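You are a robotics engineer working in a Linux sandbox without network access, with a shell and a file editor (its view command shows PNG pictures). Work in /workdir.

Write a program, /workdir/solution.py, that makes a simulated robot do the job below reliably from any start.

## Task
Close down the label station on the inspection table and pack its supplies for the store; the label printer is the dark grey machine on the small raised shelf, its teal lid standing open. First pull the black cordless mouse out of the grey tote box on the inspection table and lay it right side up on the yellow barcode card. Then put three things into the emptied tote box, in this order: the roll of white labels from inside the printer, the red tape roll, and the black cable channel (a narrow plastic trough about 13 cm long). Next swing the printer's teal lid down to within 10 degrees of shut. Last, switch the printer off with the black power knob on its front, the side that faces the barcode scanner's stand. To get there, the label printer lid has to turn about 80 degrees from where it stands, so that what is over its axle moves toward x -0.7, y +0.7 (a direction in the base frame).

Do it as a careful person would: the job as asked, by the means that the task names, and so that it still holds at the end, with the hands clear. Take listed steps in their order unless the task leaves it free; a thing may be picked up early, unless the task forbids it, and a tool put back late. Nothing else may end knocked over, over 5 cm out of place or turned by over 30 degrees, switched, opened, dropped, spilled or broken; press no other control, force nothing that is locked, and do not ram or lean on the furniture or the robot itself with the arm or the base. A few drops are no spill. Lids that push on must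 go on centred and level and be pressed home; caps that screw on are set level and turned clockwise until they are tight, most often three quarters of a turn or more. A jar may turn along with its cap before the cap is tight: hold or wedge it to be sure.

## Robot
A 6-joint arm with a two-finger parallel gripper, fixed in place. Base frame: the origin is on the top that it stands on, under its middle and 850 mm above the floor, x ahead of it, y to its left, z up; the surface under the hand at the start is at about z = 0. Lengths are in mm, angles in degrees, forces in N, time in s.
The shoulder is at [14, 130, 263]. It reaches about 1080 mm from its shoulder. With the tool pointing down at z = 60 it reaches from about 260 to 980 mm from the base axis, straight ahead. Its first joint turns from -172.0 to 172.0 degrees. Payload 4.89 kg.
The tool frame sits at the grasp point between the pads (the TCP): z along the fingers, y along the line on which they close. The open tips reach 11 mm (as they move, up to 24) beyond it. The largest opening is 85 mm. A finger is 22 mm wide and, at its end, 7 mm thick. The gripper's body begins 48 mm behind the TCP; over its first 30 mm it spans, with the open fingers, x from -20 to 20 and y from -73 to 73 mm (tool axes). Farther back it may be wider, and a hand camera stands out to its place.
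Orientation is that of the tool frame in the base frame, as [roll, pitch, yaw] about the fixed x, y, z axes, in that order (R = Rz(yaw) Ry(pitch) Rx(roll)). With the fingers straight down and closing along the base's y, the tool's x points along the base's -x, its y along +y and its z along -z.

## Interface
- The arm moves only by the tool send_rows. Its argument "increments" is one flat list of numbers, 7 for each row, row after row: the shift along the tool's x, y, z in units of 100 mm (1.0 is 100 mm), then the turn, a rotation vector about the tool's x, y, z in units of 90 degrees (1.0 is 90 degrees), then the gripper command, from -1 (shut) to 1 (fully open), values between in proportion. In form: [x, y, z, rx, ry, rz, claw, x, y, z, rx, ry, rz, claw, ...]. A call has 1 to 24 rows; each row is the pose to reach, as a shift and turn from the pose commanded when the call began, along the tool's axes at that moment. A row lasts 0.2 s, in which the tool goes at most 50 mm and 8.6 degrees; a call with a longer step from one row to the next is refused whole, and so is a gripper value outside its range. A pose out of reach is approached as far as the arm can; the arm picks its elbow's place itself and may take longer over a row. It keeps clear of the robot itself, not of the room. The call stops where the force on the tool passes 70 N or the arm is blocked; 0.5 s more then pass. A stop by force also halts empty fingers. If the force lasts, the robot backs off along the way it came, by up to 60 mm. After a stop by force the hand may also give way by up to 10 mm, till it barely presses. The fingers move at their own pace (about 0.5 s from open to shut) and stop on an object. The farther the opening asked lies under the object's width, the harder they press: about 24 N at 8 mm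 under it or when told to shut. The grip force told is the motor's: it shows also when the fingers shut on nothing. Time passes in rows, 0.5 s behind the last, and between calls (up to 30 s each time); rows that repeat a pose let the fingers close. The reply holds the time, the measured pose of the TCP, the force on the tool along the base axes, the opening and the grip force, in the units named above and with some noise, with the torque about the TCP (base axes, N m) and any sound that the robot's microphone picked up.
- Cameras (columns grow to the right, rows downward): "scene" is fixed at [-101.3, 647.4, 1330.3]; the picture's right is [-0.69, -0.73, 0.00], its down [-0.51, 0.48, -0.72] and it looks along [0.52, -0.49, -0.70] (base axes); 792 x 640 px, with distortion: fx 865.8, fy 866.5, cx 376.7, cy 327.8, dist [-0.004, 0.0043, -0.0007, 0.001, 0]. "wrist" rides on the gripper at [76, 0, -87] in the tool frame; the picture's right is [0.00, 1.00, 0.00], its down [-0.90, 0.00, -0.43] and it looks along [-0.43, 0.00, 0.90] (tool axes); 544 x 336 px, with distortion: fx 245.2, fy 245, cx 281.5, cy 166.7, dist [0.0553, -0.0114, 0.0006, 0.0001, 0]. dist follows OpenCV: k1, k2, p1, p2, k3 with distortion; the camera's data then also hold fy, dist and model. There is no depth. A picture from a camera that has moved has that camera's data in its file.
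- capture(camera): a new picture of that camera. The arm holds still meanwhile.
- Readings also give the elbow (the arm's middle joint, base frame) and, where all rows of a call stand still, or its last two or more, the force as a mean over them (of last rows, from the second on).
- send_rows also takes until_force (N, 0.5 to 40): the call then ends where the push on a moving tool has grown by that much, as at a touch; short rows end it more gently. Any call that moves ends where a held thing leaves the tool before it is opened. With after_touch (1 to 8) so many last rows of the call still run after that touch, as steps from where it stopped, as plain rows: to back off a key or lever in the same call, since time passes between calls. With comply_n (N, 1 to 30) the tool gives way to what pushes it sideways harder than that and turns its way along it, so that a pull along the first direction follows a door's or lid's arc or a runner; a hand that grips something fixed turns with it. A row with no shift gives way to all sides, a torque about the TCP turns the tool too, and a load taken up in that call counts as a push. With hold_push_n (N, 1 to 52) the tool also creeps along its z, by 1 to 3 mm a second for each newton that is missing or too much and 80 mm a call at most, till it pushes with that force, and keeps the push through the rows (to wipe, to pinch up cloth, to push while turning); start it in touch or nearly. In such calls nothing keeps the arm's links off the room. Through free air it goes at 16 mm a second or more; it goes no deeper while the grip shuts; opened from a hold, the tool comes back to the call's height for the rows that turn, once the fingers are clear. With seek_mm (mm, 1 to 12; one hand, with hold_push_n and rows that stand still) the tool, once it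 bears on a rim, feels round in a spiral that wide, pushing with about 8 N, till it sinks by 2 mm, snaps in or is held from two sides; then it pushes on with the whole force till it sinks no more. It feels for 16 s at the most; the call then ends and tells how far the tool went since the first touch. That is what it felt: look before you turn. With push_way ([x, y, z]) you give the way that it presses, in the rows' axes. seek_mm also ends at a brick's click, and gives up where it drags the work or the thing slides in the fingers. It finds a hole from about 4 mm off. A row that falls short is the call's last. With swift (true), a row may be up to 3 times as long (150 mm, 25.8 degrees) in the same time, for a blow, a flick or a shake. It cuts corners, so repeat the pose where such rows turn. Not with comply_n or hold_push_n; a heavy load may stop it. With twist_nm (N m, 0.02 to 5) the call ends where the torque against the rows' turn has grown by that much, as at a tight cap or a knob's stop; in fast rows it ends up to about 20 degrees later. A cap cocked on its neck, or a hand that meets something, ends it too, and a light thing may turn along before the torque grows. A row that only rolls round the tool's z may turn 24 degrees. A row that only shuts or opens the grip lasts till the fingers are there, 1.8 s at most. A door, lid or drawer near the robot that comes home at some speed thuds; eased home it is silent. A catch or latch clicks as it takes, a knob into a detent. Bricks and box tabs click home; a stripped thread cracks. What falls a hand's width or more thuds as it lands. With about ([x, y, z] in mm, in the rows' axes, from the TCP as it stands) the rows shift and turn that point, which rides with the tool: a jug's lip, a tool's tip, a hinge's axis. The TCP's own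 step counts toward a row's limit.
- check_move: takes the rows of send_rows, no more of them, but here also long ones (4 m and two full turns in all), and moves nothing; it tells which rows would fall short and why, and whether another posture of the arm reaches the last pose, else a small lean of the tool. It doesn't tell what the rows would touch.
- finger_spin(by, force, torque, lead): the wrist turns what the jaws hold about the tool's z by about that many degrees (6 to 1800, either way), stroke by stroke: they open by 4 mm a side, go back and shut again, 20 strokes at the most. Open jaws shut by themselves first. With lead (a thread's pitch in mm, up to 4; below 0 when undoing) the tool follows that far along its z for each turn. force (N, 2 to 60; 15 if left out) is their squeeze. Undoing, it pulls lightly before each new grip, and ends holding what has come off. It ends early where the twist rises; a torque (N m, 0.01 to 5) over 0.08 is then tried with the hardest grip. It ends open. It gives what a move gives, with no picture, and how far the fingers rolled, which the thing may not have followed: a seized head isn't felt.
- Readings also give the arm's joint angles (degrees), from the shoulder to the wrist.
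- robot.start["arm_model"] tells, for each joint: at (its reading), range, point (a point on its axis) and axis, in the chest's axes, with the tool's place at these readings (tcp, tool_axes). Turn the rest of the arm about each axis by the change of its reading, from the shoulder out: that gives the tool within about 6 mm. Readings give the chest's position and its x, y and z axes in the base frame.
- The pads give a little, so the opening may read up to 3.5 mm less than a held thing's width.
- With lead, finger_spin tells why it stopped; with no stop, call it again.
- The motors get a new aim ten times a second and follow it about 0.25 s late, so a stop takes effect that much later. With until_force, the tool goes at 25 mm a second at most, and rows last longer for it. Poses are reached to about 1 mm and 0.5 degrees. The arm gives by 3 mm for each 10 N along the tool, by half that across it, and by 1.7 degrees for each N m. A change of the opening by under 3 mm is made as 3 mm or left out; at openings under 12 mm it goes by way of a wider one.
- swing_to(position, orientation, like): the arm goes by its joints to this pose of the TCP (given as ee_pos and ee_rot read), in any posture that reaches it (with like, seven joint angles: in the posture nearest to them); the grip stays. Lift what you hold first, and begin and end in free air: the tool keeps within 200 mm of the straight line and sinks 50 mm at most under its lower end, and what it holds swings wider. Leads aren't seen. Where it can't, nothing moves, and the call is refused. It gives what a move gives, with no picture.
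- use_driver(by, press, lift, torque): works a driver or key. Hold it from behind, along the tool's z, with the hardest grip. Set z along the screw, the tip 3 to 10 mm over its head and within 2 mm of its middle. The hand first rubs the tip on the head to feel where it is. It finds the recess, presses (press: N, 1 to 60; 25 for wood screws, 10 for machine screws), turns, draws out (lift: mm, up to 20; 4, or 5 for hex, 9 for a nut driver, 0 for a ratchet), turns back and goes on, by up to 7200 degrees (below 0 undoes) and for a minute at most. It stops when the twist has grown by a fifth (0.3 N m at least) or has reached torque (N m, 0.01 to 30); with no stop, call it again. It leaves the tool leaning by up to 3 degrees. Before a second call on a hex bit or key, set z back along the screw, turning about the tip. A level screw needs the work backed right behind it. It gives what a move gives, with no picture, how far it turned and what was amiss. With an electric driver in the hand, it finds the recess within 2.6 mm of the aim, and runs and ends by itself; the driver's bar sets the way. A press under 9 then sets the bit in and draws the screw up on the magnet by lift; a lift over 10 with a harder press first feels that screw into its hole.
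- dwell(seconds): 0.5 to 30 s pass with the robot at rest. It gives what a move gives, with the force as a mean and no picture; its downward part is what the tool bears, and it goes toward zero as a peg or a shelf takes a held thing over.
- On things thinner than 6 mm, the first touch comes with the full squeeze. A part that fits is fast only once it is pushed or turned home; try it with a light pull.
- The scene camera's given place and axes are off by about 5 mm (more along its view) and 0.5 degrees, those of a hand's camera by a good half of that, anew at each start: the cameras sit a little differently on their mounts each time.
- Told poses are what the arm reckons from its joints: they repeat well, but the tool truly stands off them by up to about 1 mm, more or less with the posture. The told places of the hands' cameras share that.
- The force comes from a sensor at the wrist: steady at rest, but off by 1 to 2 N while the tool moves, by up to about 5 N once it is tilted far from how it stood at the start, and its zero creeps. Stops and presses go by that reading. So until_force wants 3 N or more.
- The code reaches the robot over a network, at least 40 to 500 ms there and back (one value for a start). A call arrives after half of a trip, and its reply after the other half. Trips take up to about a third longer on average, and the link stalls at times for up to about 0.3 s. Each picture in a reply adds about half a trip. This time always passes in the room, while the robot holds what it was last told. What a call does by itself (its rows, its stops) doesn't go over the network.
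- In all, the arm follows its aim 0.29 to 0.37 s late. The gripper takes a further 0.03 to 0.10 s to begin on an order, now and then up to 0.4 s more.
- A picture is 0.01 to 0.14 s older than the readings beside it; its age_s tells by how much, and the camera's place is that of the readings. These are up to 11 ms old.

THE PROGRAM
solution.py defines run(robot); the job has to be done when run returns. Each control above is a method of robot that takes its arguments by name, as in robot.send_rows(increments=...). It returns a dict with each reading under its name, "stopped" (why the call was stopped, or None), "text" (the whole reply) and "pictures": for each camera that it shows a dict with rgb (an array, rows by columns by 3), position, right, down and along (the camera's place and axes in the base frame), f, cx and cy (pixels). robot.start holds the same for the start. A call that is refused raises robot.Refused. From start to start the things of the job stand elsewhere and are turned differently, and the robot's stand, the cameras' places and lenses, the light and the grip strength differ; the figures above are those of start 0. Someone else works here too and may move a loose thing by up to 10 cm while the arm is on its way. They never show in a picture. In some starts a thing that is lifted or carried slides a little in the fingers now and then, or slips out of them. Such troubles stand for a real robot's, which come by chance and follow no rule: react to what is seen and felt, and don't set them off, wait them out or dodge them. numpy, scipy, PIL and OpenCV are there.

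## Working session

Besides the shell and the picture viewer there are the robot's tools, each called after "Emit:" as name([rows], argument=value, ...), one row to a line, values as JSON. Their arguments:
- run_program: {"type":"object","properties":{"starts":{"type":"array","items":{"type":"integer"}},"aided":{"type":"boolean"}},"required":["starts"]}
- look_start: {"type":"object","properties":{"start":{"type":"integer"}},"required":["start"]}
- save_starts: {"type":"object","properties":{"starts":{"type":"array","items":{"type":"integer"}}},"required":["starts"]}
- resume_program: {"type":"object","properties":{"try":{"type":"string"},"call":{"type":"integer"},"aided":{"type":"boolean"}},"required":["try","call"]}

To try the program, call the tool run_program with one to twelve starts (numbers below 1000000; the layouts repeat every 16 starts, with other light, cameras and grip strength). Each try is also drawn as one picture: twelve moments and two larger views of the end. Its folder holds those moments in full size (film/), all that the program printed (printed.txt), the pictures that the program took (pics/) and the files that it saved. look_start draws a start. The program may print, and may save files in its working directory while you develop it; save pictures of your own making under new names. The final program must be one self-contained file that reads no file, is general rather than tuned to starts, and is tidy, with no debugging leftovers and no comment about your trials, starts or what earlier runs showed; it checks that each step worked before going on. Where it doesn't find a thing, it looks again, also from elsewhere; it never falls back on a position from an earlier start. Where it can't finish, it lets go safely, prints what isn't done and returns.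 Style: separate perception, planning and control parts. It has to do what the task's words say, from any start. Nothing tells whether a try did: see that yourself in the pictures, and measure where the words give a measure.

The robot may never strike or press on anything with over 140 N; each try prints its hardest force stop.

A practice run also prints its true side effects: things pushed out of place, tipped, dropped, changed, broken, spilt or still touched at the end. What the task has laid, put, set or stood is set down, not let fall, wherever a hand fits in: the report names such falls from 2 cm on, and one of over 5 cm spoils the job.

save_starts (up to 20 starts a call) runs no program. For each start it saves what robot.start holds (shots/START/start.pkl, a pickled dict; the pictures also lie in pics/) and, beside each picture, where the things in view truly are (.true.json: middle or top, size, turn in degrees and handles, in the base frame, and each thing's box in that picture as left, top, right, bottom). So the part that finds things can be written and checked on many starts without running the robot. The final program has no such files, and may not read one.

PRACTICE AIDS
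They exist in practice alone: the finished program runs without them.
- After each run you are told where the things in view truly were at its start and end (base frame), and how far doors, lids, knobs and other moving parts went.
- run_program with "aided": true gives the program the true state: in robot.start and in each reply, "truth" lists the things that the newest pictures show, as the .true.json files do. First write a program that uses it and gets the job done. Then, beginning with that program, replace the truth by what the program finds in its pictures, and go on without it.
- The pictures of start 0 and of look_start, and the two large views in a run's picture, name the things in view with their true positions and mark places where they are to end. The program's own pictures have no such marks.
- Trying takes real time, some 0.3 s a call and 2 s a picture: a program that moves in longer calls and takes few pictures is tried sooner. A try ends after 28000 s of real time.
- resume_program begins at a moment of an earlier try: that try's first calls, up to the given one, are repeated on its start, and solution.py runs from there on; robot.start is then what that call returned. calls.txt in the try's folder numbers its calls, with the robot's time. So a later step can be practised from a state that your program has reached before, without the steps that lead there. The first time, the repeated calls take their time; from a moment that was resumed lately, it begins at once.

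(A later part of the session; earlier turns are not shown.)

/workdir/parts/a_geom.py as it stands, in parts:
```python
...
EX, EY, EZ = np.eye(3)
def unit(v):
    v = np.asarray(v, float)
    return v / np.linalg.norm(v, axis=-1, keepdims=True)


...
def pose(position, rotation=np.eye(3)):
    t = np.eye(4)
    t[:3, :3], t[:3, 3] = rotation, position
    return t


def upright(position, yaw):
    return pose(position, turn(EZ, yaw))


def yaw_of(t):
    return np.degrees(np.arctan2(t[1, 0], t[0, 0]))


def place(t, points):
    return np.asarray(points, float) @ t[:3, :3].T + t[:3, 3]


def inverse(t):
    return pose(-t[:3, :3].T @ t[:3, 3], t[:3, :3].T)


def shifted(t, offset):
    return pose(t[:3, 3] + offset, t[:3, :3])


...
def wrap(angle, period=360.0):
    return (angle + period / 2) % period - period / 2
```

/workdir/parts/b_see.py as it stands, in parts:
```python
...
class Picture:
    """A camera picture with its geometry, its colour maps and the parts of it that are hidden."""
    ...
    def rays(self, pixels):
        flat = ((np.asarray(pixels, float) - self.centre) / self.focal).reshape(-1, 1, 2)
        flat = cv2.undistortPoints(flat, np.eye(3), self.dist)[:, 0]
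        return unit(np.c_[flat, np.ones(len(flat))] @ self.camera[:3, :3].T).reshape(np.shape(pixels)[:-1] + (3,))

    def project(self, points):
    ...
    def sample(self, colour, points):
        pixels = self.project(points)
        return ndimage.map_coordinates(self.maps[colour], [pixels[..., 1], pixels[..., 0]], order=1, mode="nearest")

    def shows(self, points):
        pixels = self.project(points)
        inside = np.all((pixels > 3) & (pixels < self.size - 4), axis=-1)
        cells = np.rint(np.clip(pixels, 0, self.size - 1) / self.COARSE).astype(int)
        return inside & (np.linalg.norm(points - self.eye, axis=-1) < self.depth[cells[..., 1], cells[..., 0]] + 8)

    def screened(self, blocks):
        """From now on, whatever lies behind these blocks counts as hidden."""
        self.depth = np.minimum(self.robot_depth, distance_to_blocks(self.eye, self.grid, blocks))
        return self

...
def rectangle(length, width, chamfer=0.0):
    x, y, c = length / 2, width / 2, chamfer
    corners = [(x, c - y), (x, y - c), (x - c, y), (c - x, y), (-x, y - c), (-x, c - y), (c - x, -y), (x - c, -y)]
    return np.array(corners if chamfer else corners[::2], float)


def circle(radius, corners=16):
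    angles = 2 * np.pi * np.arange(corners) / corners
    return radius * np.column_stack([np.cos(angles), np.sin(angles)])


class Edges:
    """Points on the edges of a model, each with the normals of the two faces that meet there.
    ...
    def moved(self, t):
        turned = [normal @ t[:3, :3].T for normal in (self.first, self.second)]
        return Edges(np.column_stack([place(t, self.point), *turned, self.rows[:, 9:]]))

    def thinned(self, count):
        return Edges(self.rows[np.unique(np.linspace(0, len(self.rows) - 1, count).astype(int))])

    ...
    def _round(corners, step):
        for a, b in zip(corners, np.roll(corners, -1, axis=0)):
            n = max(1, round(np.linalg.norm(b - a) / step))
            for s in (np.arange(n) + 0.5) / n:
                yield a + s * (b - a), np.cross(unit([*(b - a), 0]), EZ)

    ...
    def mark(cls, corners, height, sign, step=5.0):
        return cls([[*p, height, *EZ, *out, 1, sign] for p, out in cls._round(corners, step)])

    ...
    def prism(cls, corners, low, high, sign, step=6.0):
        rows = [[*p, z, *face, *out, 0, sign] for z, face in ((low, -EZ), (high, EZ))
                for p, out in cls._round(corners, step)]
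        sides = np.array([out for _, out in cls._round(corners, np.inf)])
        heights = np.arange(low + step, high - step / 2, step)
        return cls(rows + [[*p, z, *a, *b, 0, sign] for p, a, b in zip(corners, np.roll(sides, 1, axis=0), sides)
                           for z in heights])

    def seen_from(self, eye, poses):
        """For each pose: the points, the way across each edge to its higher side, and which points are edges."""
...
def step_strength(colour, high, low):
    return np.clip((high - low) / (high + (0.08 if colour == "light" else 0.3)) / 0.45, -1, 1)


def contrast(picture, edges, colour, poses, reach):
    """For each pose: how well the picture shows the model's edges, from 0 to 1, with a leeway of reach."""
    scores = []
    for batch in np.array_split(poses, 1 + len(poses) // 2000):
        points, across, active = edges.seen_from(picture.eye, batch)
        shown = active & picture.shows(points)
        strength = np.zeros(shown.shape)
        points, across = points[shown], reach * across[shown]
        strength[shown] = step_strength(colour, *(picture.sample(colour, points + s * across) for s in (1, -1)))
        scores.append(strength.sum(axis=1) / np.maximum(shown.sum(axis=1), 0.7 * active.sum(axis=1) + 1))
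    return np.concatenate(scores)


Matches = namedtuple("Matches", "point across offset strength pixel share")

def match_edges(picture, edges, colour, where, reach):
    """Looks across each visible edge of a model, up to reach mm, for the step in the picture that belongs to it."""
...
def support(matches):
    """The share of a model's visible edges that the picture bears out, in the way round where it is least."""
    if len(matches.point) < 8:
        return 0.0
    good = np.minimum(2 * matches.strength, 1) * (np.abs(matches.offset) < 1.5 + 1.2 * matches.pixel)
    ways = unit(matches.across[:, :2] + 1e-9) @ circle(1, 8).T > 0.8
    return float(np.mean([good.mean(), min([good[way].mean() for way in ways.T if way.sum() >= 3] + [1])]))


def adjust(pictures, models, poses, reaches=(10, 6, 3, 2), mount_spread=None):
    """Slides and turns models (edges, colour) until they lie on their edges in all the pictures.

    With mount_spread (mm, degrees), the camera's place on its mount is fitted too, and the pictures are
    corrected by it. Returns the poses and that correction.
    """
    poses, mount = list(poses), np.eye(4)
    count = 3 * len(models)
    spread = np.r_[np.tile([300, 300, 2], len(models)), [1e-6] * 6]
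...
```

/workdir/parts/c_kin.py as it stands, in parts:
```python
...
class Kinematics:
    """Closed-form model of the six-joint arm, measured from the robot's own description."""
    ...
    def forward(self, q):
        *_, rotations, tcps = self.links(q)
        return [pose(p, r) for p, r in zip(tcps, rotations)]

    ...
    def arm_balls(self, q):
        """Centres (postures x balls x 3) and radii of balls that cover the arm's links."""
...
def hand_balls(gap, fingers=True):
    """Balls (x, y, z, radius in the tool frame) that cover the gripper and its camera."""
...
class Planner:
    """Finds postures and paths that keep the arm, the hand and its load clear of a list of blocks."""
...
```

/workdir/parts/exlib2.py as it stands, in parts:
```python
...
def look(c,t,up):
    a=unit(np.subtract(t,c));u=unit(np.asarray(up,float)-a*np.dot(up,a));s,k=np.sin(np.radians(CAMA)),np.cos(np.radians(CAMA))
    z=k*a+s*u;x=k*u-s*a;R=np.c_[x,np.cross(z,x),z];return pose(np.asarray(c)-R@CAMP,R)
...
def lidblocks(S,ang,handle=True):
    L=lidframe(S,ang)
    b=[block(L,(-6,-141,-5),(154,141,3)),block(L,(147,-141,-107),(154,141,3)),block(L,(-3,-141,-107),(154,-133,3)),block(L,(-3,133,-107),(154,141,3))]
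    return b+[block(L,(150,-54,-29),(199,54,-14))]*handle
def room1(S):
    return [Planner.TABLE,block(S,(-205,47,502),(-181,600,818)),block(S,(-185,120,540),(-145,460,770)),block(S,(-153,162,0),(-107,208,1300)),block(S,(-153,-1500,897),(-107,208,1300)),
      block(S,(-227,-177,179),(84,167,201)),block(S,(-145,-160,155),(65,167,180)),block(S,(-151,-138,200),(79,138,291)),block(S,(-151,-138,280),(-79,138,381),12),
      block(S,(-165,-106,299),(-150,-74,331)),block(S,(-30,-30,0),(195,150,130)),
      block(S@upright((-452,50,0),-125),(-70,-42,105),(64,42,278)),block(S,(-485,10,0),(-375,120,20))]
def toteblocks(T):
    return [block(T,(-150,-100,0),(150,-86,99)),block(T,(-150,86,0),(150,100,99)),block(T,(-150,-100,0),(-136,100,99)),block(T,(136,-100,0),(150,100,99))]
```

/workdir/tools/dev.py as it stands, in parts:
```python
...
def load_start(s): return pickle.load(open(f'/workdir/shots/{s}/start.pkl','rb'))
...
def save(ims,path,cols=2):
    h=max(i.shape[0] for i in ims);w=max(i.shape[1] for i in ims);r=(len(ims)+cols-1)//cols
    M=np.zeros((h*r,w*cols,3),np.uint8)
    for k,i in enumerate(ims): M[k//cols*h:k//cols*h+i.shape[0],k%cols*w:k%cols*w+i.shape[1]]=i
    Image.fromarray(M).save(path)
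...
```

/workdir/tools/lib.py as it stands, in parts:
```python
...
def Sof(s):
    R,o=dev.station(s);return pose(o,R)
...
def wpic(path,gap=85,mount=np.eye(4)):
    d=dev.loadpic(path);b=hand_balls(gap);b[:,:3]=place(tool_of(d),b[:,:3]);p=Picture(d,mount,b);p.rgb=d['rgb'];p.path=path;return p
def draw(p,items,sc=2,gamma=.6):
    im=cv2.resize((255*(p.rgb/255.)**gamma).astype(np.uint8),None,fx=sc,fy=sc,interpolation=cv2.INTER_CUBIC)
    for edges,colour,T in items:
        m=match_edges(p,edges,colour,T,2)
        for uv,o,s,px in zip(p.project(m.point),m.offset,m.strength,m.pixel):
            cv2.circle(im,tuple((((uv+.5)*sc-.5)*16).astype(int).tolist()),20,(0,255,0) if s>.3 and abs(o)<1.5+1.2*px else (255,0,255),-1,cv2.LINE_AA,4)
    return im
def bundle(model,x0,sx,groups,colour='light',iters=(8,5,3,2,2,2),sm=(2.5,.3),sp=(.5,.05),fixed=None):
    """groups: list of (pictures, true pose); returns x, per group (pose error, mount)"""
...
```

View /workdir/view/a.png

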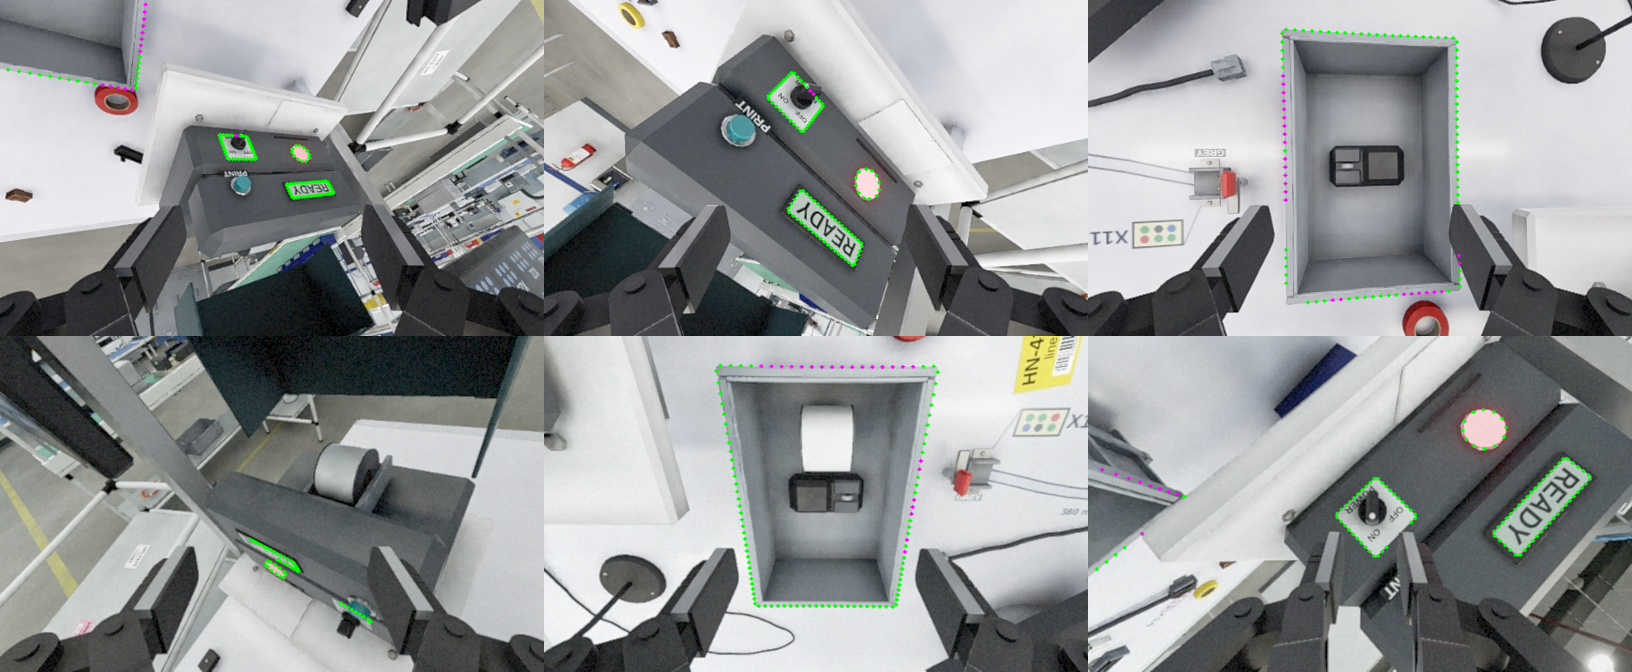

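```bash
cd /workdir; cat > parts/b_things.py <<'E'
E
rm parts/b_things.py; cat > parts/b_z.py <<'E'
# How a thing looks in one way of resting, with the origin under its middle and x along its length: its edges, the
# colour map they show in, the band of that map which fills a square of side core over it, and its symmetry.
Look = namedtuple("Look", "edges colour band core fill height period")
Sighting = namedtuple("Sighting", "pose look quality share")

LYING = pose((0, 0, 0), np.column_stack([EY, EZ, EX]))
FRONT = pose((0, 0, 0), np.column_stack([-EY, EZ, -EX]))

PANEL = (Edges.mark(rectangle(47.7, 47.8) + (70, 244), 150.1, 1) + Edges.mark(rectangle(91, 24.8) + (-30.2, 330.3), 153.2, 1)
         + Edges.prism(circle(17.9, 12) + (-50.2, 255.2), 150, 154.4, 1, 10)).moved(FRONT)
LAMP = np.array([-154, 50, 255])

TOTE = Look(Edges.mark(rectangle(301, 201), 96, -1, 12) + Edges.mark(rectangle(280, 180), 100, -1, 12),
            "light", (0.08, 0.8), 150, 0.7, 100, 180)
CARD = Look(Edges.mark(rectangle(100, 65), 0.5, 1), "yellow", (0.4, 2), 60, 0.25, 1, 180)
MOUSE = Look(Edges.prism(rectangle(109, 59, 8), 3, 20, -1), "light", (-1, 0.42), 48, 0.8, 34, 180)
TAPE = Look(Edges.prism(circle(34), 0, 19, 1) + Edges.mark(circle(20), 19, -1), "red", (0.4, 2), 66, 0.35, 19, 0)
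CHANNEL = Look(Edges.prism(rectangle(130, 27), 0, 22, -1), "light", (-1, 0.35), 18, 0.7, 24, 180)
ROLL = Look(Edges.prism(circle(38), -27, 27, 1).moved(shifted(LYING, 38.5 * EZ)), "light", (0.6, 2), 40, 0.8, 77, 180)


def best_apart(poses, scores, count, apart):
    """The best poses that lie some way from each other."""
    chosen = []
    for k in np.argsort(-scores)[:400]:
        if len(chosen) < count and all(np.linalg.norm(poses[k, :3, 3] - t[:3, 3]) > apart for t in chosen):
            chosen.append(poses[k])
    return chosen


def sighting(picture, look, guess, reaches=(10, 6, 3, 2)):
    (fitted,), _ = adjust([picture], [(look.edges, look.colour)], [guess], reaches)
    matches = match_edges(picture, look.edges, look.colour, fitted, 4)
    return Sighting(fitted, look, support(matches), matches.share)


def search(picture, look, middle, half):
    """Sightings of a thing that rests within a level rectangle, the likeliest first."""
    step = 6.0 if look.core < 100 else 9.0
    xs, ys = np.meshgrid(*[np.arange(-h, h + 1, step) for h in half])
    spots = place(middle, np.stack([xs, ys, 0 * xs], axis=-1))
    probes = spots + 0.6 * look.height * EZ
    shown, value = picture.shows(probes), picture.sample(look.colour, probes)
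    filled, seen = (ndimage.uniform_filter(mask.astype(float), round(look.core / step), mode="constant")
                    for mask in (shown & (value > look.band[0]) & (value < look.band[1]), shown))
    seeds = spots[filled > look.fill * np.maximum(seen, 0.5)]
    if not len(seeds):
        return []
    yaws = yaw_of(middle) + np.arange(0, max(look.period, 1), 10 if look.core < 100 else 5)
    poses = np.repeat([upright((0, 0, 0), yaw) for yaw in yaws], len(seeds), axis=0)
    poses[:, :3, 3] = np.tile(seeds, (len(yaws), 1))
    scores = contrast(picture, look.edges.thinned(60), look.colour, poses, 1.1 * step)
    found = [sighting(picture, look, t) for t in best_apart(poses, scores, 5, 20)]
    return sorted(found, key=lambda s: -s.quality * min(1, s.share / 0.7))


def find_printer(picture):
    """The pose of the printer's frame, from its lit lamp and the marks round it, and how sure that is."""
    glow = (picture.maps["red"] > 0.12) & (picture.maps["light"] > 0.55)
    labels, count = ndimage.label(ndimage.binary_opening(glow, iterations=2))
    poses = []
    for row, column in ndimage.center_of_mass(glow, labels, range(1, count + 1)):
        ray = picture.rays([column, row])
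        if ray[2] < -0.1:
            lamp = picture.eye + ray * (LAMP[2] - picture.eye[2]) / ray[2]
            poses += [upright(lamp, yaw) @ pose(-LAMP) for yaw in range(0, 360, 3)]
    if not poses:
        return None, 0.0
    poses = np.array(poses)
    guess = poses[np.argmax(contrast(picture, PANEL, "light", poses, 7))]
    (fitted,), _ = adjust([picture], [(PANEL, "light")], [guess])
    matches = match_edges(picture, PANEL, "light", fitted, 4)
    return fitted, support(matches) * min(1, matches.share / 0.7)


E
cat >> tools/lib.py <<'E'
def spic(s,path=None,start=None):
    st=start or dev.load_start(s);d=st['pictures']['scene'];kin=Kinematics(st);q=np.delete(st['joint angles'],2)
    c,r=kin.arm_balls(q);b=hand_balls(85);b[:,:3]=place(kin.forward(q)[0],b[:,:3]);p=Picture(d,robot_balls=np.vstack([np.c_[c[0],r],b]));p.rgb=d['rgb'];return p
def tpose(s,name):
    S=Sof(s)
    if name=='cable channel' and s%16==0: return S@upright((138,-123,0),-14)
    for c in('scene','wrist'):
        for t in json.load(open(f'/workdir/shots/{s%16}/pics/000_{c}.true.json'))['things']:
            if t['name']==name:
                p=np.array(t.get('centre',t.get('top')),float)
                if name=='tape roll' and np.linalg.norm(place(inverse(S),p)[:2]-(356,-470))<20: continue
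                p[2]=4 if name=='cordless mouse' else 0
                return upright(p,t['yaw']+90*(name=='cordless mouse'))
def err(T,U,period=180):
    e=inverse(U)@T;return f'({e[0,3]:.1f},{e[1,3]:.1f},{wrap(yaw_of(e),period) if period else 0:.1f})'
exec(open('/workdir/parts/exlib2.py').read().split('def station_truth')[1].split('\n',3)[3])
E
cat > /tmp/t.py <<'E'
import sys,time;sys.path.insert(0,'/workdir/tools')
from lib import *
for s in range(16):
    p=spic(s);t0=time.time();S,q=find_printer(p);out=f'{s} printer {err(S,Sof(s),360)} {q:.2f}'
    p.screened(room1(S)[1:]+lidblocks(S,85)+[Planner.ROBOT_MAST,Planner.ROBOT_STAND])
    for n,L in(('order 4107 tote box',TOTE),('route card',CARD),('tape roll',TAPE),('cable channel',CHANNEL)):
        f=search(p,L,S@pose((-40,-400,0)),(480,560));U=tpose(s,n)
        out+=f' | {n[:5]} '+(f'{err(f[0].pose,U,L.period)} {f[0].quality:.2f}/{f[0].share:.1f}' if f else '-')
        o=[x for x in f if np.linalg.norm(x.pose[:2,3]-U[:2,3])>70]
        if o: out+=f' F{o[0].quality:.2f}/{o[0].share:.1f}'
    print(out,round(time.time()-t0,1))
E
python /tmp/t.py
```

```text
0 printer (-379.6,-11.3,-130.7) 0.07 | order (-101.9,-596.8,18.0) 0.25/0.4 F0.25/0.4 | route - | tape  - | cable (-574.9,288.0,14.8) 0.28/0.8 F0.28/0.8 0.5
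1 printer (-479.2,196.9,149.6) 0.06 | order - | route - | tape  - | cable - 0.1
2 printer (-340.8,98.5,178.6) 1.00 | order (-301.3,-938.7,-81.5) 0.36/0.5 F0.36/0.5 | route - | tape  - | cable (36.0,-855.4,89.4) 0.59/0.8 F0.59/0.8 1.1
3 printer (-311.4,57.5,-157.7) 0.33 | order (-343.6,-657.1,7.6) 0.21/0.4 F0.21/0.4 | route - | tape  - | cable (183.9,-741.3,9.7) 0.45/0.6 F0.45/0.6 0.6
4 printer (-368.5,-74.0,-102.7) 0.08 | order (68.0,-5.9,-3.0) 0.37/0.8 F0.34/0.7 | route - | tape  - | cable (-553.1,26.5,84.1) 0.48/0.8 F0.48/0.8 0.5
5 printer (-358.3,60.6,-163.0) 0.19 | order (-307.8,-650.9,-66.2) 0.20/0.5 F0.20/0.5 | route - | tape  - | cable (-368.6,406.2,31.0) 0.38/0.7 F0.38/0.7 0.5
6 printer (-334.1,148.2,167.7) 0.21 | order (-447.7,-592.8,22.4) 0.25/0.8 F0.25/0.8 | route - | tape  - | cable (48.3,-514.8,11.8) 0.69/0.7 F0.69/0.7 1.4
7 printer (-417.6,125.5,178.1) 0.25 | order - | route - | tape  - | cable (-424.9,-623.6,-62.8) 0.78/0.2 F0.78/0.2 0.1
8 printer (-400.1,65.4,-162.6) 0.06 | order (-330.2,-635.6,8.3) 0.19/0.5 F0.19/0.5 | route - | tape  - | cable (-51.1,-676.5,-16.6) 0.43/0.5 F0.43/0.5 0.6
9 printer (-322.9,111.7,174.7) 1.00 | order (17.3,-565.8,17.7) 0.21/0.6 F0.21/0.6 | route - | tape  - | cable (-766.8,-234.2,-64.8) 0.29/0.8 F0.29/0.8 0.5
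10 printer (-300.8,154.0,161.3) 0.17 | order - | route - | tape  - | cable (-226.8,-6.3,-5.2) 0.35/0.2 F0.35/0.2 0.2
11 printer (-375.3,185.3,153.0) 0.15 | order (-665.4,-912.7,-51.7) 0.30/0.7 F0.30/0.7 | route - | tape  - | cable (-623.9,-137.1,-45.8) 0.51/0.9 F0.51/0.9 1.3
12 printer (-436.5,52.1,-155.4) 0.04 | order - | route - | tape  - | cable - 0.1
13 printer (-449.6,138.7,169.7) 0.03 | order (-359.1,-658.3,26.2) 0.31/0.5 F0.31/0.5 | route - | tape  (7.3,343.4,0.0) 0.35/0.8 F0.35/0.8 | cable (-147.8,-258.3,34.6) 0.75/0.4 F0.75/0.4 0.3
14 printer (-266.3,183.3,158.0) 0.09 | order (-9.8,-629.0,0.8) 0.00/0.0 F0.00/0.0 | route - | tape  - | cable (101.6,-178.0,37.0) 0.54/0.6 F0.54/0.6 0.3
15 printer (-389.4,55.2,-150.6) 0.07 | order - | route - | tape  - | cable - 0.1
```

```bash
cd /workdir; python - <<'E'
import re
s=open('parts/b_z.py').read()
s=s.replace("for yaw in range(0, 360, 3)]","for yaw in np.degrees(np.arctan2(ray[1], ray[0])) + range(-66, 67, 3)]")
open('parts/b_z.py','w').write(s)
E
python /tmp/t.py
```

```text
0 printer (-0.3,4.3,0.0) 0.94 | order (56.9,-2.3,0.6) 0.45/1.0 F0.34/0.7 | route (1.4,2.3,0.1) 1.00/1.0 F0.90/0.6 | tape  (-1.1,-3.4,0.0) 0.60/1.0 | cable (-234.1,-139.5,13.8) 0.43/1.0 F0.43/1.0 1.4
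1 printer (6.1,-0.0,1.1) 0.93 | order (-8.3,3.9,0.2) 0.49/0.9 F0.28/0.8 | route (1.8,15.6,0.8) 1.00/1.0 F0.29/1.0 | tape  (12.3,8.9,0.0) 1.00/1.0 | cable (127.3,168.3,43.5) 0.52/0.8 F0.52/0.8 1.5
2 printer (-38.4,-3.0,0.5) 0.97 | order (27.3,1.1,0.5) 0.34/1.0 F0.33/0.8 | route (31.6,17.9,0.2) 1.00/0.9 F0.28/1.0 | tape  - | cable (214.9,-266.9,87.7) 0.76/0.8 F0.76/0.8 1.2
3 printer (14.7,3.5,-0.0) 0.93 | order (37.1,-15.9,3.8) 0.51/1.0 F0.32/1.0 | route (6.7,14.9,0.2) 1.00/1.0 F0.27/1.0 | tape  (18.3,1.9,0.0) 0.70/0.6 | cable (-18.3,3.9,-1.5) 0.84/1.0 F0.52/0.9 1.5
4 printer (-9.0,-1.1,0.2) 0.93 | order (186.6,-6.3,-3.4) 0.45/0.7 F0.45/0.7 | route (-2.9,6.4,-1.2) 0.93/1.0 F0.28/1.0 | tape  (-3.3,-6.8,0.0) 1.00/1.0 F0.17/1.0 | cable (0.5,-210.0,25.5) 0.49/1.0 F0.49/1.0 1.6
5 printer (-7.3,-21.3,-0.4) 0.92 | order (165.7,17.2,-0.8) 0.37/0.7 F0.37/0.7 | route (-13.5,-17.4,0.1) 1.00/1.0 | tape  (22.6,12.9,0.0) 1.00/0.4 F0.45/0.3 | cable (-309.5,-134.1,1.7) 0.82/0.6 F0.82/0.6 1.2
6 printer (-8.2,3.4,0.5) 0.92 | order (40.7,10.7,0.4) 0.42/1.0 F0.33/0.9 | route (-1.3,-4.2,0.7) 1.00/1.0 F0.23/1.0 | tape  (0.2,-7.3,0.0) 1.00/0.9 | cable (467.4,382.0,29.4) 0.44/1.0 F0.44/1.0 1.5
7 printer (-0.2,3.2,1.7) 0.93 | order (-3.9,2.2,0.3) 0.49/1.0 F0.44/1.0 | route (10.2,-10.7,1.0) 1.00/1.0 F0.27/1.0 | tape  (3.8,9.2,0.0) 1.00/1.0 | cable (473.8,-337.7,-51.5) 0.45/1.0 F0.45/1.0 1.5
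8 printer (-13.6,-5.5,-0.1) 0.93 | order (59.7,-0.7,-2.5) 0.46/1.0 | route (-13.3,5.8,0.4) 0.89/1.0 F0.25/1.0 | tape  (13.4,13.8,0.0) 1.00/1.0 F0.07/1.0 | cable (191.0,254.8,-8.1) 0.46/1.0 F0.46/1.0 1.5
9 printer (-25.1,-1.8,-0.1) 0.96 | order (153.0,57.1,87.8) 0.41/0.8 F0.41/0.8 | route (19.9,17.3,-0.1) 1.00/1.0 F0.28/1.0 | tape  (17.6,24.4,0.0) 0.76/1.0 F0.26/1.0 | cable (-131.0,-202.5,85.5) 0.59/1.0 F0.59/1.0 1.5
10 printer (-15.9,-0.7,-0.5) 0.91 | order (20.7,-2.7,-0.1) 0.64/0.8 F0.37/0.7 | route (-14.6,14.7,0.2) 1.00/1.0 F0.27/1.0 | tape  (-21.4,4.1,0.0) 1.00/0.5 | cable (-0.1,-20.8,-1.7) 0.42/1.0 F0.42/1.0 1.5
11 printer (-5.2,-0.7,-1.1) 0.96 | order (58.6,-17.3,-0.0) 0.36/1.0 | route (-11.9,3.9,0.4) 0.90/1.0 F0.27/1.0 | tape  (-9.9,6.5,0.0) 0.92/1.0 | cable (0.2,-13.2,-6.1) 0.69/1.0 F0.45/1.0 1.1
12 printer (7.0,4.4,0.5) 0.94 | order (-6.7,1.7,2.3) 0.45/1.0 | route (-12.9,0.9,0.3) 1.00/1.0 F0.28/1.0 | tape  (11.2,2.2,0.0) 1.00/1.0 | cable (253.6,108.4,-39.7) 0.57/1.0 F0.57/1.0 1.6
13 printer (-0.8,8.2,-0.4) 0.93 | order (68.2,-11.9,-1.0) 0.49/0.7 F0.30/0.5 | route (11.6,-14.0,0.9) 1.00/1.0 F0.27/1.0 | tape  (-5.5,12.8,0.0) 0.71/0.7 | cable (347.1,-302.4,15.3) 0.52/1.0 F0.52/1.0 1.4
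14 printer (0.3,1.3,0.3) 0.91 | order (-1.2,-2.9,-0.1) 0.43/1.0 F0.33/0.7 | route (0.2,2.0,0.2) 1.00/1.0 | tape  (0.3,-2.9,0.0) 1.00/0.4 | cable (463.3,-168.9,61.8) 0.50/1.0 F0.50/1.0 1.4
15 printer (13.3,2.2,-0.6) 0.92 | order (48.9,-41.3,-0.3) 0.47/1.0 F0.33/0.7 | route (-10.1,-8.1,-0.2) 1.00/1.0 F0.30/1.0 | tape  (16.0,3.1,0.0) 0.73/1.0 | cable (-139.2,-190.1,2.9) 0.51/1.0 F0.51/1.0 1.6
```

```bash
cd /workdir; python - <<'E'
s=open('parts/b_see.py').read()
a=s.index('def contrast(');b=s.index('Matches = named')
s=s[:a]+'''def all_round(values, across, counted):
    """A mean over the edge points in which the side of the model that agrees least weighs half."""
    sides = (unit(across[..., :2] + 1e-9) @ circle(1, 8).T > 0.8) & counted[..., None]
    counts = sides.sum(axis=-2)
    means = np.sum(values[..., None] * sides, axis=-2) / np.maximum(counts, 1)
    mean = np.sum(values * counted, axis=-1) / np.maximum(counted.sum(axis=-1), 1)
    return (mean + np.minimum(np.where(counts >= 2, means, 1).min(axis=-1), mean)) / 2


def contrast(picture, edges, colour, poses, reach):
    """For each pose: how well the picture shows the model's edges, from 0 to 1, with a leeway of reach."""
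    scores = []
    for batch in np.array_split(poses, 1 + len(poses) // 1000):
        points, across, active = edges.seen_from(picture.eye, batch)
        shown = active & picture.shows(points)
        strength = np.zeros(shown.shape)
        sides = (picture.sample(colour, points[shown] + s * across[shown]) for s in (reach, -reach))
        strength[shown] = step_strength(colour, *sides)
        share = shown.sum(axis=1) / np.maximum(active.sum(axis=1), 1)
        scores.append(all_round(strength, across, shown) * np.minimum(share / 0.8, 1))
    return np.concatenate(scores)


'''+s[b:]
a=s.index('    ways = unit(matches.across');b=s.index('def adjust(')
s=s[:a]+'''    return float(all_round(good, matches.across, np.ones(len(good), bool)))


'''+s[b:]
s=s.replace('''"""The share of a model's visible edges that the picture bears out, in the way round where it is least."""''','''"""How far the picture bears out a model's visible edges, from 0 to 1."""''')
open('parts/b_see.py','w').write(s)
s=open('parts/b_z.py').read()
s=s.replace("Edges.mark(rectangle(301, 201), 96, -1, 12) + Edges.mark(rectangle(280, 180), 100, -1, 12),\n            ","Edges.prism(rectangle(300, 200), 0, 97, -1, 14), ").replace("thinned(60)","thinned(80)")
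open('parts/b_z.py','w').write(s)
E
sed -i 's/^for s in range(16):/ims=[]\nfor s in range(16):/; s/^    print(out.*/    print(out,round(time.time()-t0,1))\n    if s in (0,2,9,5): T=Sof(s)@pose((-260,-285,0));(T,),_=adjust([p],[(TOTE.edges,"light")],[T],(25,15,8,4,3));c=p.project(T[:3,3]).astype(int);ims.append(draw(p,[(TOTE.edges,"light",T)],2,1)[max(0,2*c[1]-280):2*c[1]+200,max(0,2*c[0]-240):2*c[0]+240])\ndev.save(ims,"view\/a.png",4)/' /tmp/t.py; python /tmp/t.py | cut -d'|' -f1,2,5
```

```text
0 printer (-0.3,4.3,0.0) 0.94 | order (4.5,4.9,-2.9) 0.50/1.0 F0.38/0.6 | cable (-156.8,-285.1,14.7) 0.49/1.0 F0.49/1.0 1.9
1 printer (6.1,-0.0,1.1) 0.93 | order (-21.4,-28.2,-17.3) 0.42/0.9 F0.31/0.9 | cable (-260.0,13.4,-72.3) 0.51/1.0 F0.51/1.0 2.1
2 printer (-38.4,-3.0,0.5) 0.97 | order (44.9,-13.9,0.5) 0.34/1.0 F0.25/0.8 | cable (214.9,-266.9,87.7) 0.76/0.8 F0.76/0.8 1.7
3 printer (14.7,3.5,-0.0) 0.93 | order (-14.6,-12.8,0.3) 0.61/0.9 F0.37/0.7 | cable (-19.6,4.6,-0.7) 0.79/1.0 F0.52/0.9 2.1
4 printer (-9.0,-1.1,0.2) 0.93 | order (11.7,-6.1,-3.9) 0.63/1.0 | cable (-438.0,60.1,69.6) 0.60/1.0 F0.60/1.0 2.3
5 printer (-7.3,-21.3,-0.4) 0.92 | order (9.0,6.5,-0.3) 0.51/0.9 F0.41/0.6 | cable (-309.5,-134.1,1.7) 0.82/0.6 F0.82/0.6 1.7
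6 printer (-8.2,3.4,0.5) 0.92 | order (16.1,-13.2,0.5) 0.57/0.9 F0.52/0.6 | cable (467.4,382.0,29.4) 0.44/1.0 F0.44/1.0 2.1
7 printer (-0.2,3.2,1.7) 0.93 | order (-4.6,-7.7,0.6) 0.50/1.0 F0.40/0.9 | cable (164.4,-365.3,71.4) 0.59/1.0 F0.59/1.0 2.0
8 printer (-13.6,-5.5,-0.1) 0.93 | order (14.1,0.1,-0.2) 0.61/0.9 F0.50/0.6 | cable (523.7,238.3,-8.4) 0.43/0.9 F0.43/0.9 2.0
9 printer (-25.1,-1.8,-0.1) 0.96 | order (-82.7,13.6,-0.1) 0.38/1.0 F0.38/1.0 | cable (-131.0,-202.5,85.5) 0.59/1.0 F0.59/1.0 2.2
10 printer (-15.9,-0.7,-0.5) 0.91 | order (82.5,-12.9,0.0) 0.63/0.6 F0.63/0.6 | cable (0.6,-24.4,5.2) 0.61/1.0 F0.38/1.0 2.0
11 printer (-5.2,-0.7,-1.1) 0.96 | order (3.6,-13.1,3.0) 0.48/1.0 | cable (-47.7,-8.0,-9.0) 0.47/0.8 F0.45/1.0 1.5
12 printer (7.0,4.4,0.5) 0.94 | order (-2.7,-10.7,-4.7) 0.57/1.0 F0.33/0.9 | cable (194.4,-414.3,-1.5) 0.56/1.0 F0.56/1.0 2.1
13 printer (-0.8,8.1,-0.4) 0.93 | order (11.0,-23.6,-0.6) 0.58/0.7 F0.40/0.6 | cable (189.6,-162.1,-56.4) 0.59/1.0 F0.59/1.0 1.9
14 printer (0.3,1.3,0.3) 0.91 | order (-2.8,-1.8,-0.5) 0.66/0.9 F0.52/0.6 | cable (470.5,-175.6,48.1) 0.55/1.0 F0.55/1.0 1.9
15 printer (13.3,2.2,-0.6) 0.92 | order (-16.9,-4.1,-0.6) 0.65/0.9 | cable (-277.6,197.5,-46.3) 0.66/0.7 F0.66/0.7 2.3
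```

View /workdir/view/a.png

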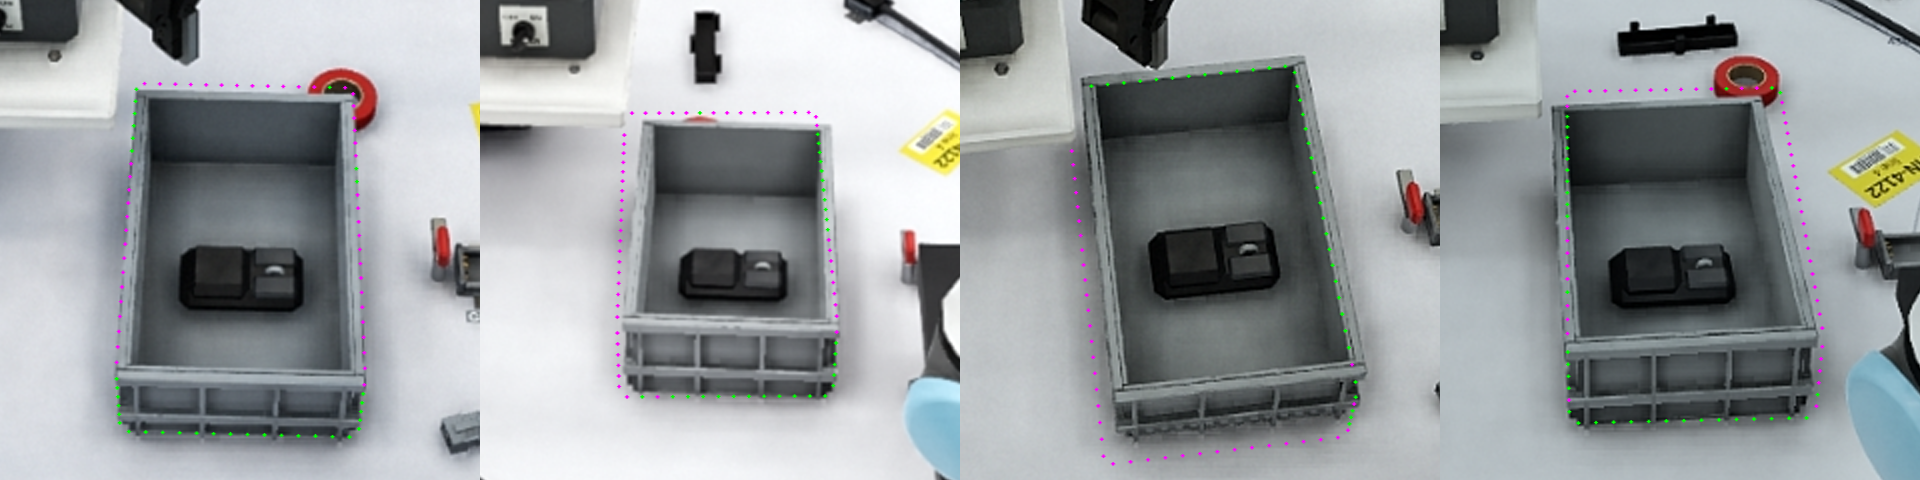

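```bash
cd /workdir; cat > /tmp/t2.py <<'E'
import sys,time;sys.path.insert(0,'/workdir/tools')
from lib import *
ims=[]
for s in (2,9,1,4,10,11):
    p=spic(s);S,q=find_printer(p)
    p.screened(room1(S)[1:]+lidblocks(S,85)+[Planner.ROBOT_MAST,Planner.ROBOT_STAND])
    U=tpose(s,'cable channel');f=search(p,CHANNEL,U,(50,50));print(s,[(err(x.pose,U),round(x.quality,2),round(x.share,1)) for x in f])
    c=p.project(U[:3,3]).astype(int);im=draw(p,[(CHANNEL.edges,'light',f[0].pose if f else U)],3,1)
    hid=cv2.resize((p.depth<1e9).astype(np.uint8),None,fx=12,fy=12,interpolation=0)[6:6+im.shape[0],6:6+im.shape[1]]>0;im[hid,2]=255
    ims.append(im[3*c[1]-150:3*c[1]+150,3*c[0]-150:3*c[0]+150])
dev.save(ims,'view/a.png',6)
E
python /tmp/t2.py
```

```text
2 [('(39.1,-1.9,0.1)', 0.44, 1.0), ('(38.6,-1.9,-0.1)', 0.44, 1.0), ('(-17.6,1.7,-6.8)', 0.27, 1.0)]
9 [('(-8.8,-39.6,-1.2)', 0.34, 1.0), ('(9.5,-32.0,3.8)', 0.28, 1.0), ('(-27.5,-29.4,-0.5)', 0.24, 1.0), ('(38.0,-29.7,3.0)', 0.19, 1.0), ('(-51.6,-39.7,-0.1)', 0.18, 1.0)]
1 [('(-1.3,-7.8,-3.2)', 1.0, 0.4), ('(-1.4,-10.9,-6.6)', 0.92, 0.4), ('(-43.4,-3.1,-0.9)', 0.16, 0.7), ('(-56.4,13.0,-75.1)', 0.1, 0.8)]
4 [('(-10.4,3.4,-1.0)', 0.45, 1.0), ('(-11.1,3.8,-0.8)', 0.44, 1.0), ('(-18.1,4.4,-1.2)', 0.43, 1.0), ('(40.7,5.3,5.6)', 0.27, 1.0)]
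10 [('(0.5,-24.6,5.4)', 0.67, 1.0), ('(-1.2,-28.8,0.1)', 0.48, 1.0), ('(-46.4,-29.0,0.3)', 0.41, 0.8), ('(34.0,-21.8,6.8)', 0.26, 1.0), ('(-20.9,-19.9,-0.5)', 0.24, 1.0)]
11 [('(0.2,-13.2,-6.1)', 0.69, 1.0), ('(-35.6,-16.0,2.3)', 0.49, 0.9), ('(-47.7,-8.2,-8.7)', 0.47, 0.8), ('(0.1,-9.6,-0.8)', 0.42, 1.0), ('(31.3,-10.9,3.5)', 0.27, 1.0)]
```

View /workdir/view/a.png

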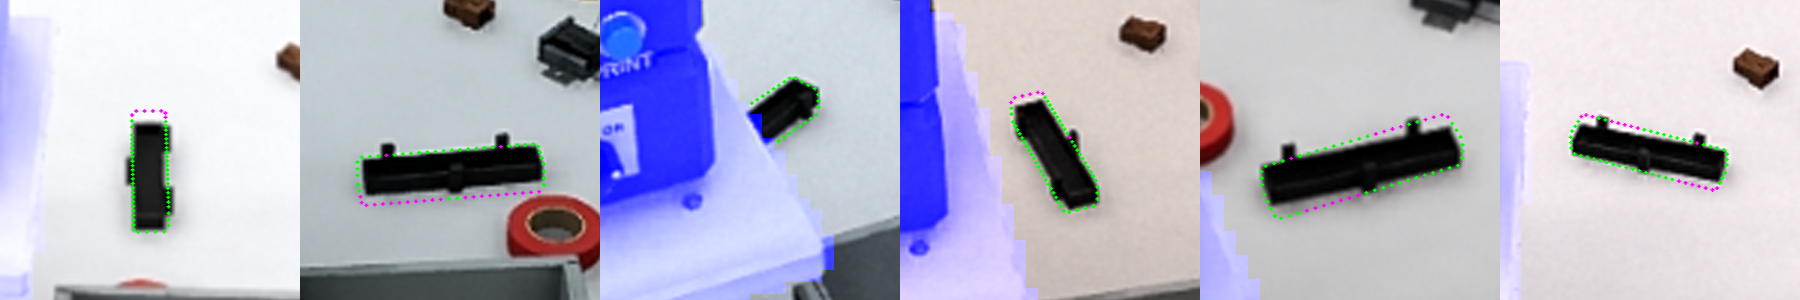

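```bash
cd /workdir; cat > /tmp/t2.py <<'E'
import sys,time;sys.path.insert(0,'/workdir/tools')
from lib import *
sets={('005_start16',16):[2,5],('005_start27',27):[2,5],('005_start29',29):[2,5],('005_start22',22):[2,5],('004_start0',0):[4,74,77],('003_start1',1):[21,24,30,35,39]}
P={}
for (run,s),ns in sets.items():
    ps=[wpic(f'/workdir/runs/{run}/pics/{n:03d}_wrist.png',28 if n>70 else 85) for n in ns];t=ps[0].camera.copy();S=Sof(s)
    bundle(lambda x:PANEL,[0],[1],[(ps,S)]);M=inverse(t)@ps[0].camera
    P[s]=[wpic(f,85,M).screened(room1(S)[1:]) for f in sorted(glob.glob(f'/workdir/runs/{run}/pics/*wrist.png')) if s or int(f[-13:-10]) in(0,32)]
def near(s,U,d,blocks=()):
    out=[]
    for p in P[s]:
        p.screened(room1(Sof(s))[1:]+list(blocks))
        if np.linalg.norm(p.eye-U[:3,3])<d and p.shows(U[:3,3][None]+[0,0,20])[0]: out.append(p)
    return out
def frustum(c0,c1,h,sign,step):
    a=Edges.prism(c1,0,h,sign,step);s=c0.max(0)/c1.max(0);k=a.point[:,2:]/h;a.point[:,:2]*=s+(1-s)*k;return a
print('channel');G=[(near(s,tpose(s,'cable channel'),600),tpose(s,'cable channel')) for s in(16,29,22,1)]
m=lambda x:Edges.prism(rectangle(x[0],x[1]),x[2],x[3],-1);x,o,T=bundle(m,[130,24.5,0.1,14],[3]*4,G,sm=(.5,.05),sp=(1,1));print(o[:,:3].round(1))
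ims=[draw(p,[(m(x),'light',T[0])],1) for p in G[0][0][-3:]]
print('mouse');G=[(near(s,tpose(s,'cordless mouse'),600,toteblocks(Sof(s)@pose((-260,-285,0)))),tpose(s,'cordless mouse')) for s in(16,29,22,27,1)]
m=lambda x:Edges.prism(rectangle(x[0],x[1],x[4]),x[2],x[3],-1);x,o,T=bundle(m,[110,60,0.1,17,8],[3]*5,G,sm=(.5,.05),sp=(1,1));print(o[:,:3].round(1))
ims+=[draw(p,[(m(x),'light',T[0])],1) for p in G[0][0][:2]]
print('tape');G=[(near(s,tpose(s,'tape roll'),500,toteblocks(Sof(s)@pose((-260,-285,0)))),tpose(s,'tape roll')) for s in(16,29,22,27,1)]
m=lambda x:Edges.prism(circle(x[0]),x[1],x[2],1)+Edges.mark(circle(x[3]),x[2],-1);x,o,T=bundle(m,[34,0.1,19,20],[3]*4,G,'red',sm=(.5,.05),sp=(1,1));print(o[:,:3].round(1))
print('card');G=[(near(s,tpose(s,'route card'),500),tpose(s,'route card')) for s in(16,29,22,27,1)]
m=lambda x:Edges.mark(rectangle(x[0],x[1]),x[2],1);x,o,T=bundle(m,[100,65,.5],[3]*3,G,'yellow',sm=(.5,.05),sp=(1,1));print(o[:,:3].round(1))
print('tote');G=[(near(s,Sof(s)@pose((-260,-285,0)),600),Sof(s)@pose((-260,-285,0))) for s in(16,29,22,27,1,0)]
def inner(l,w,h): return Edges([[*p,h,*-o,*EZ,1,-1] for p,o in Edges._round(rectangle(l,w),14)])
m=lambda x:frustum(rectangle(x[0],x[1]),rectangle(x[2],x[3]),x[4],-1,14)+inner(x[5],x[6],x[7]);x,o,T=bundle(m,[286,186,300.5,200.5,97,281,181,100],[4]*8,G,sm=(.5,.05),sp=(1,1));print(o[:,:3].round(1))
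ims+=[draw(p,[(m(x),'light',T[k])],1) for k in(0,3) for p in G[k][0][-2:]]
dev.save(ims,'view/a.png',3)
E
python /tmp/t2.py | tail -n +7
```

```text
channel
median px 0.25 x [128.8, 25.3, 2.1, 15.7] sd [0.4, 0.2, 0.5, 0.4]
[[-0.2  0.1  0.1]
 [ 0.  -0.3  0. ]
 [-0.8 -0.5 -0.2]
 [-0.  -0.1 -0.1]]
mouse
median px 0.15 x [109.2, 59.2, 8.1, 18.0, 8.9] sd [0.4, 0.3, 0.9, 0.9, 0.3]
[[ 0.3  0.3  0.1]
 [ 0.   0.1  0. ]
 [-0.2 -0.3  0. ]
 [-0.6 -1.1 -0. ]
 [ 0.2  0.4  0. ]]
tape
median px 0.13 x [33.7, 1.3, 18.9, 20.7] sd [0.1, 0.3, 0.3, 0.1]
[[ 0.4  0.3  0.1]
 [ 0.   0.3  0. ]
 [-0.  -0.3  0. ]
 [-1.3 -0.4  0.1]
 [ 0.4  0.1 -0. ]]
card
median px 0.16 x [99.6, 64.6, 0.9] sd [0.2, 0.1, 0.3]
[[ 0.6 -0.6  0.1]
 [ 0.3  0.2  0.5]
 [-0.9 -0.5 -0. ]
 [-1.2 -0.5 -0.2]
 [ 0.   0.   0. ]]
tote
median px 0.17 x [278.6, 184.1, 301.3, 201.2, 95.3, 277.0, 177.0, 98.6] sd [0.9, 0.6, 1.0, 0.7, 0.9, 1.1, 0.9, 1.0]
[[ 0.4  0.1  0.1]
 [-0.2  0.2 -0. ]
 [-0.3 -0.1  0. ]
 [-0.5  0.1 -0.1]
 [-0.1  0.3 -0. ]
 [ 0.1  0.6  0.1]]
```

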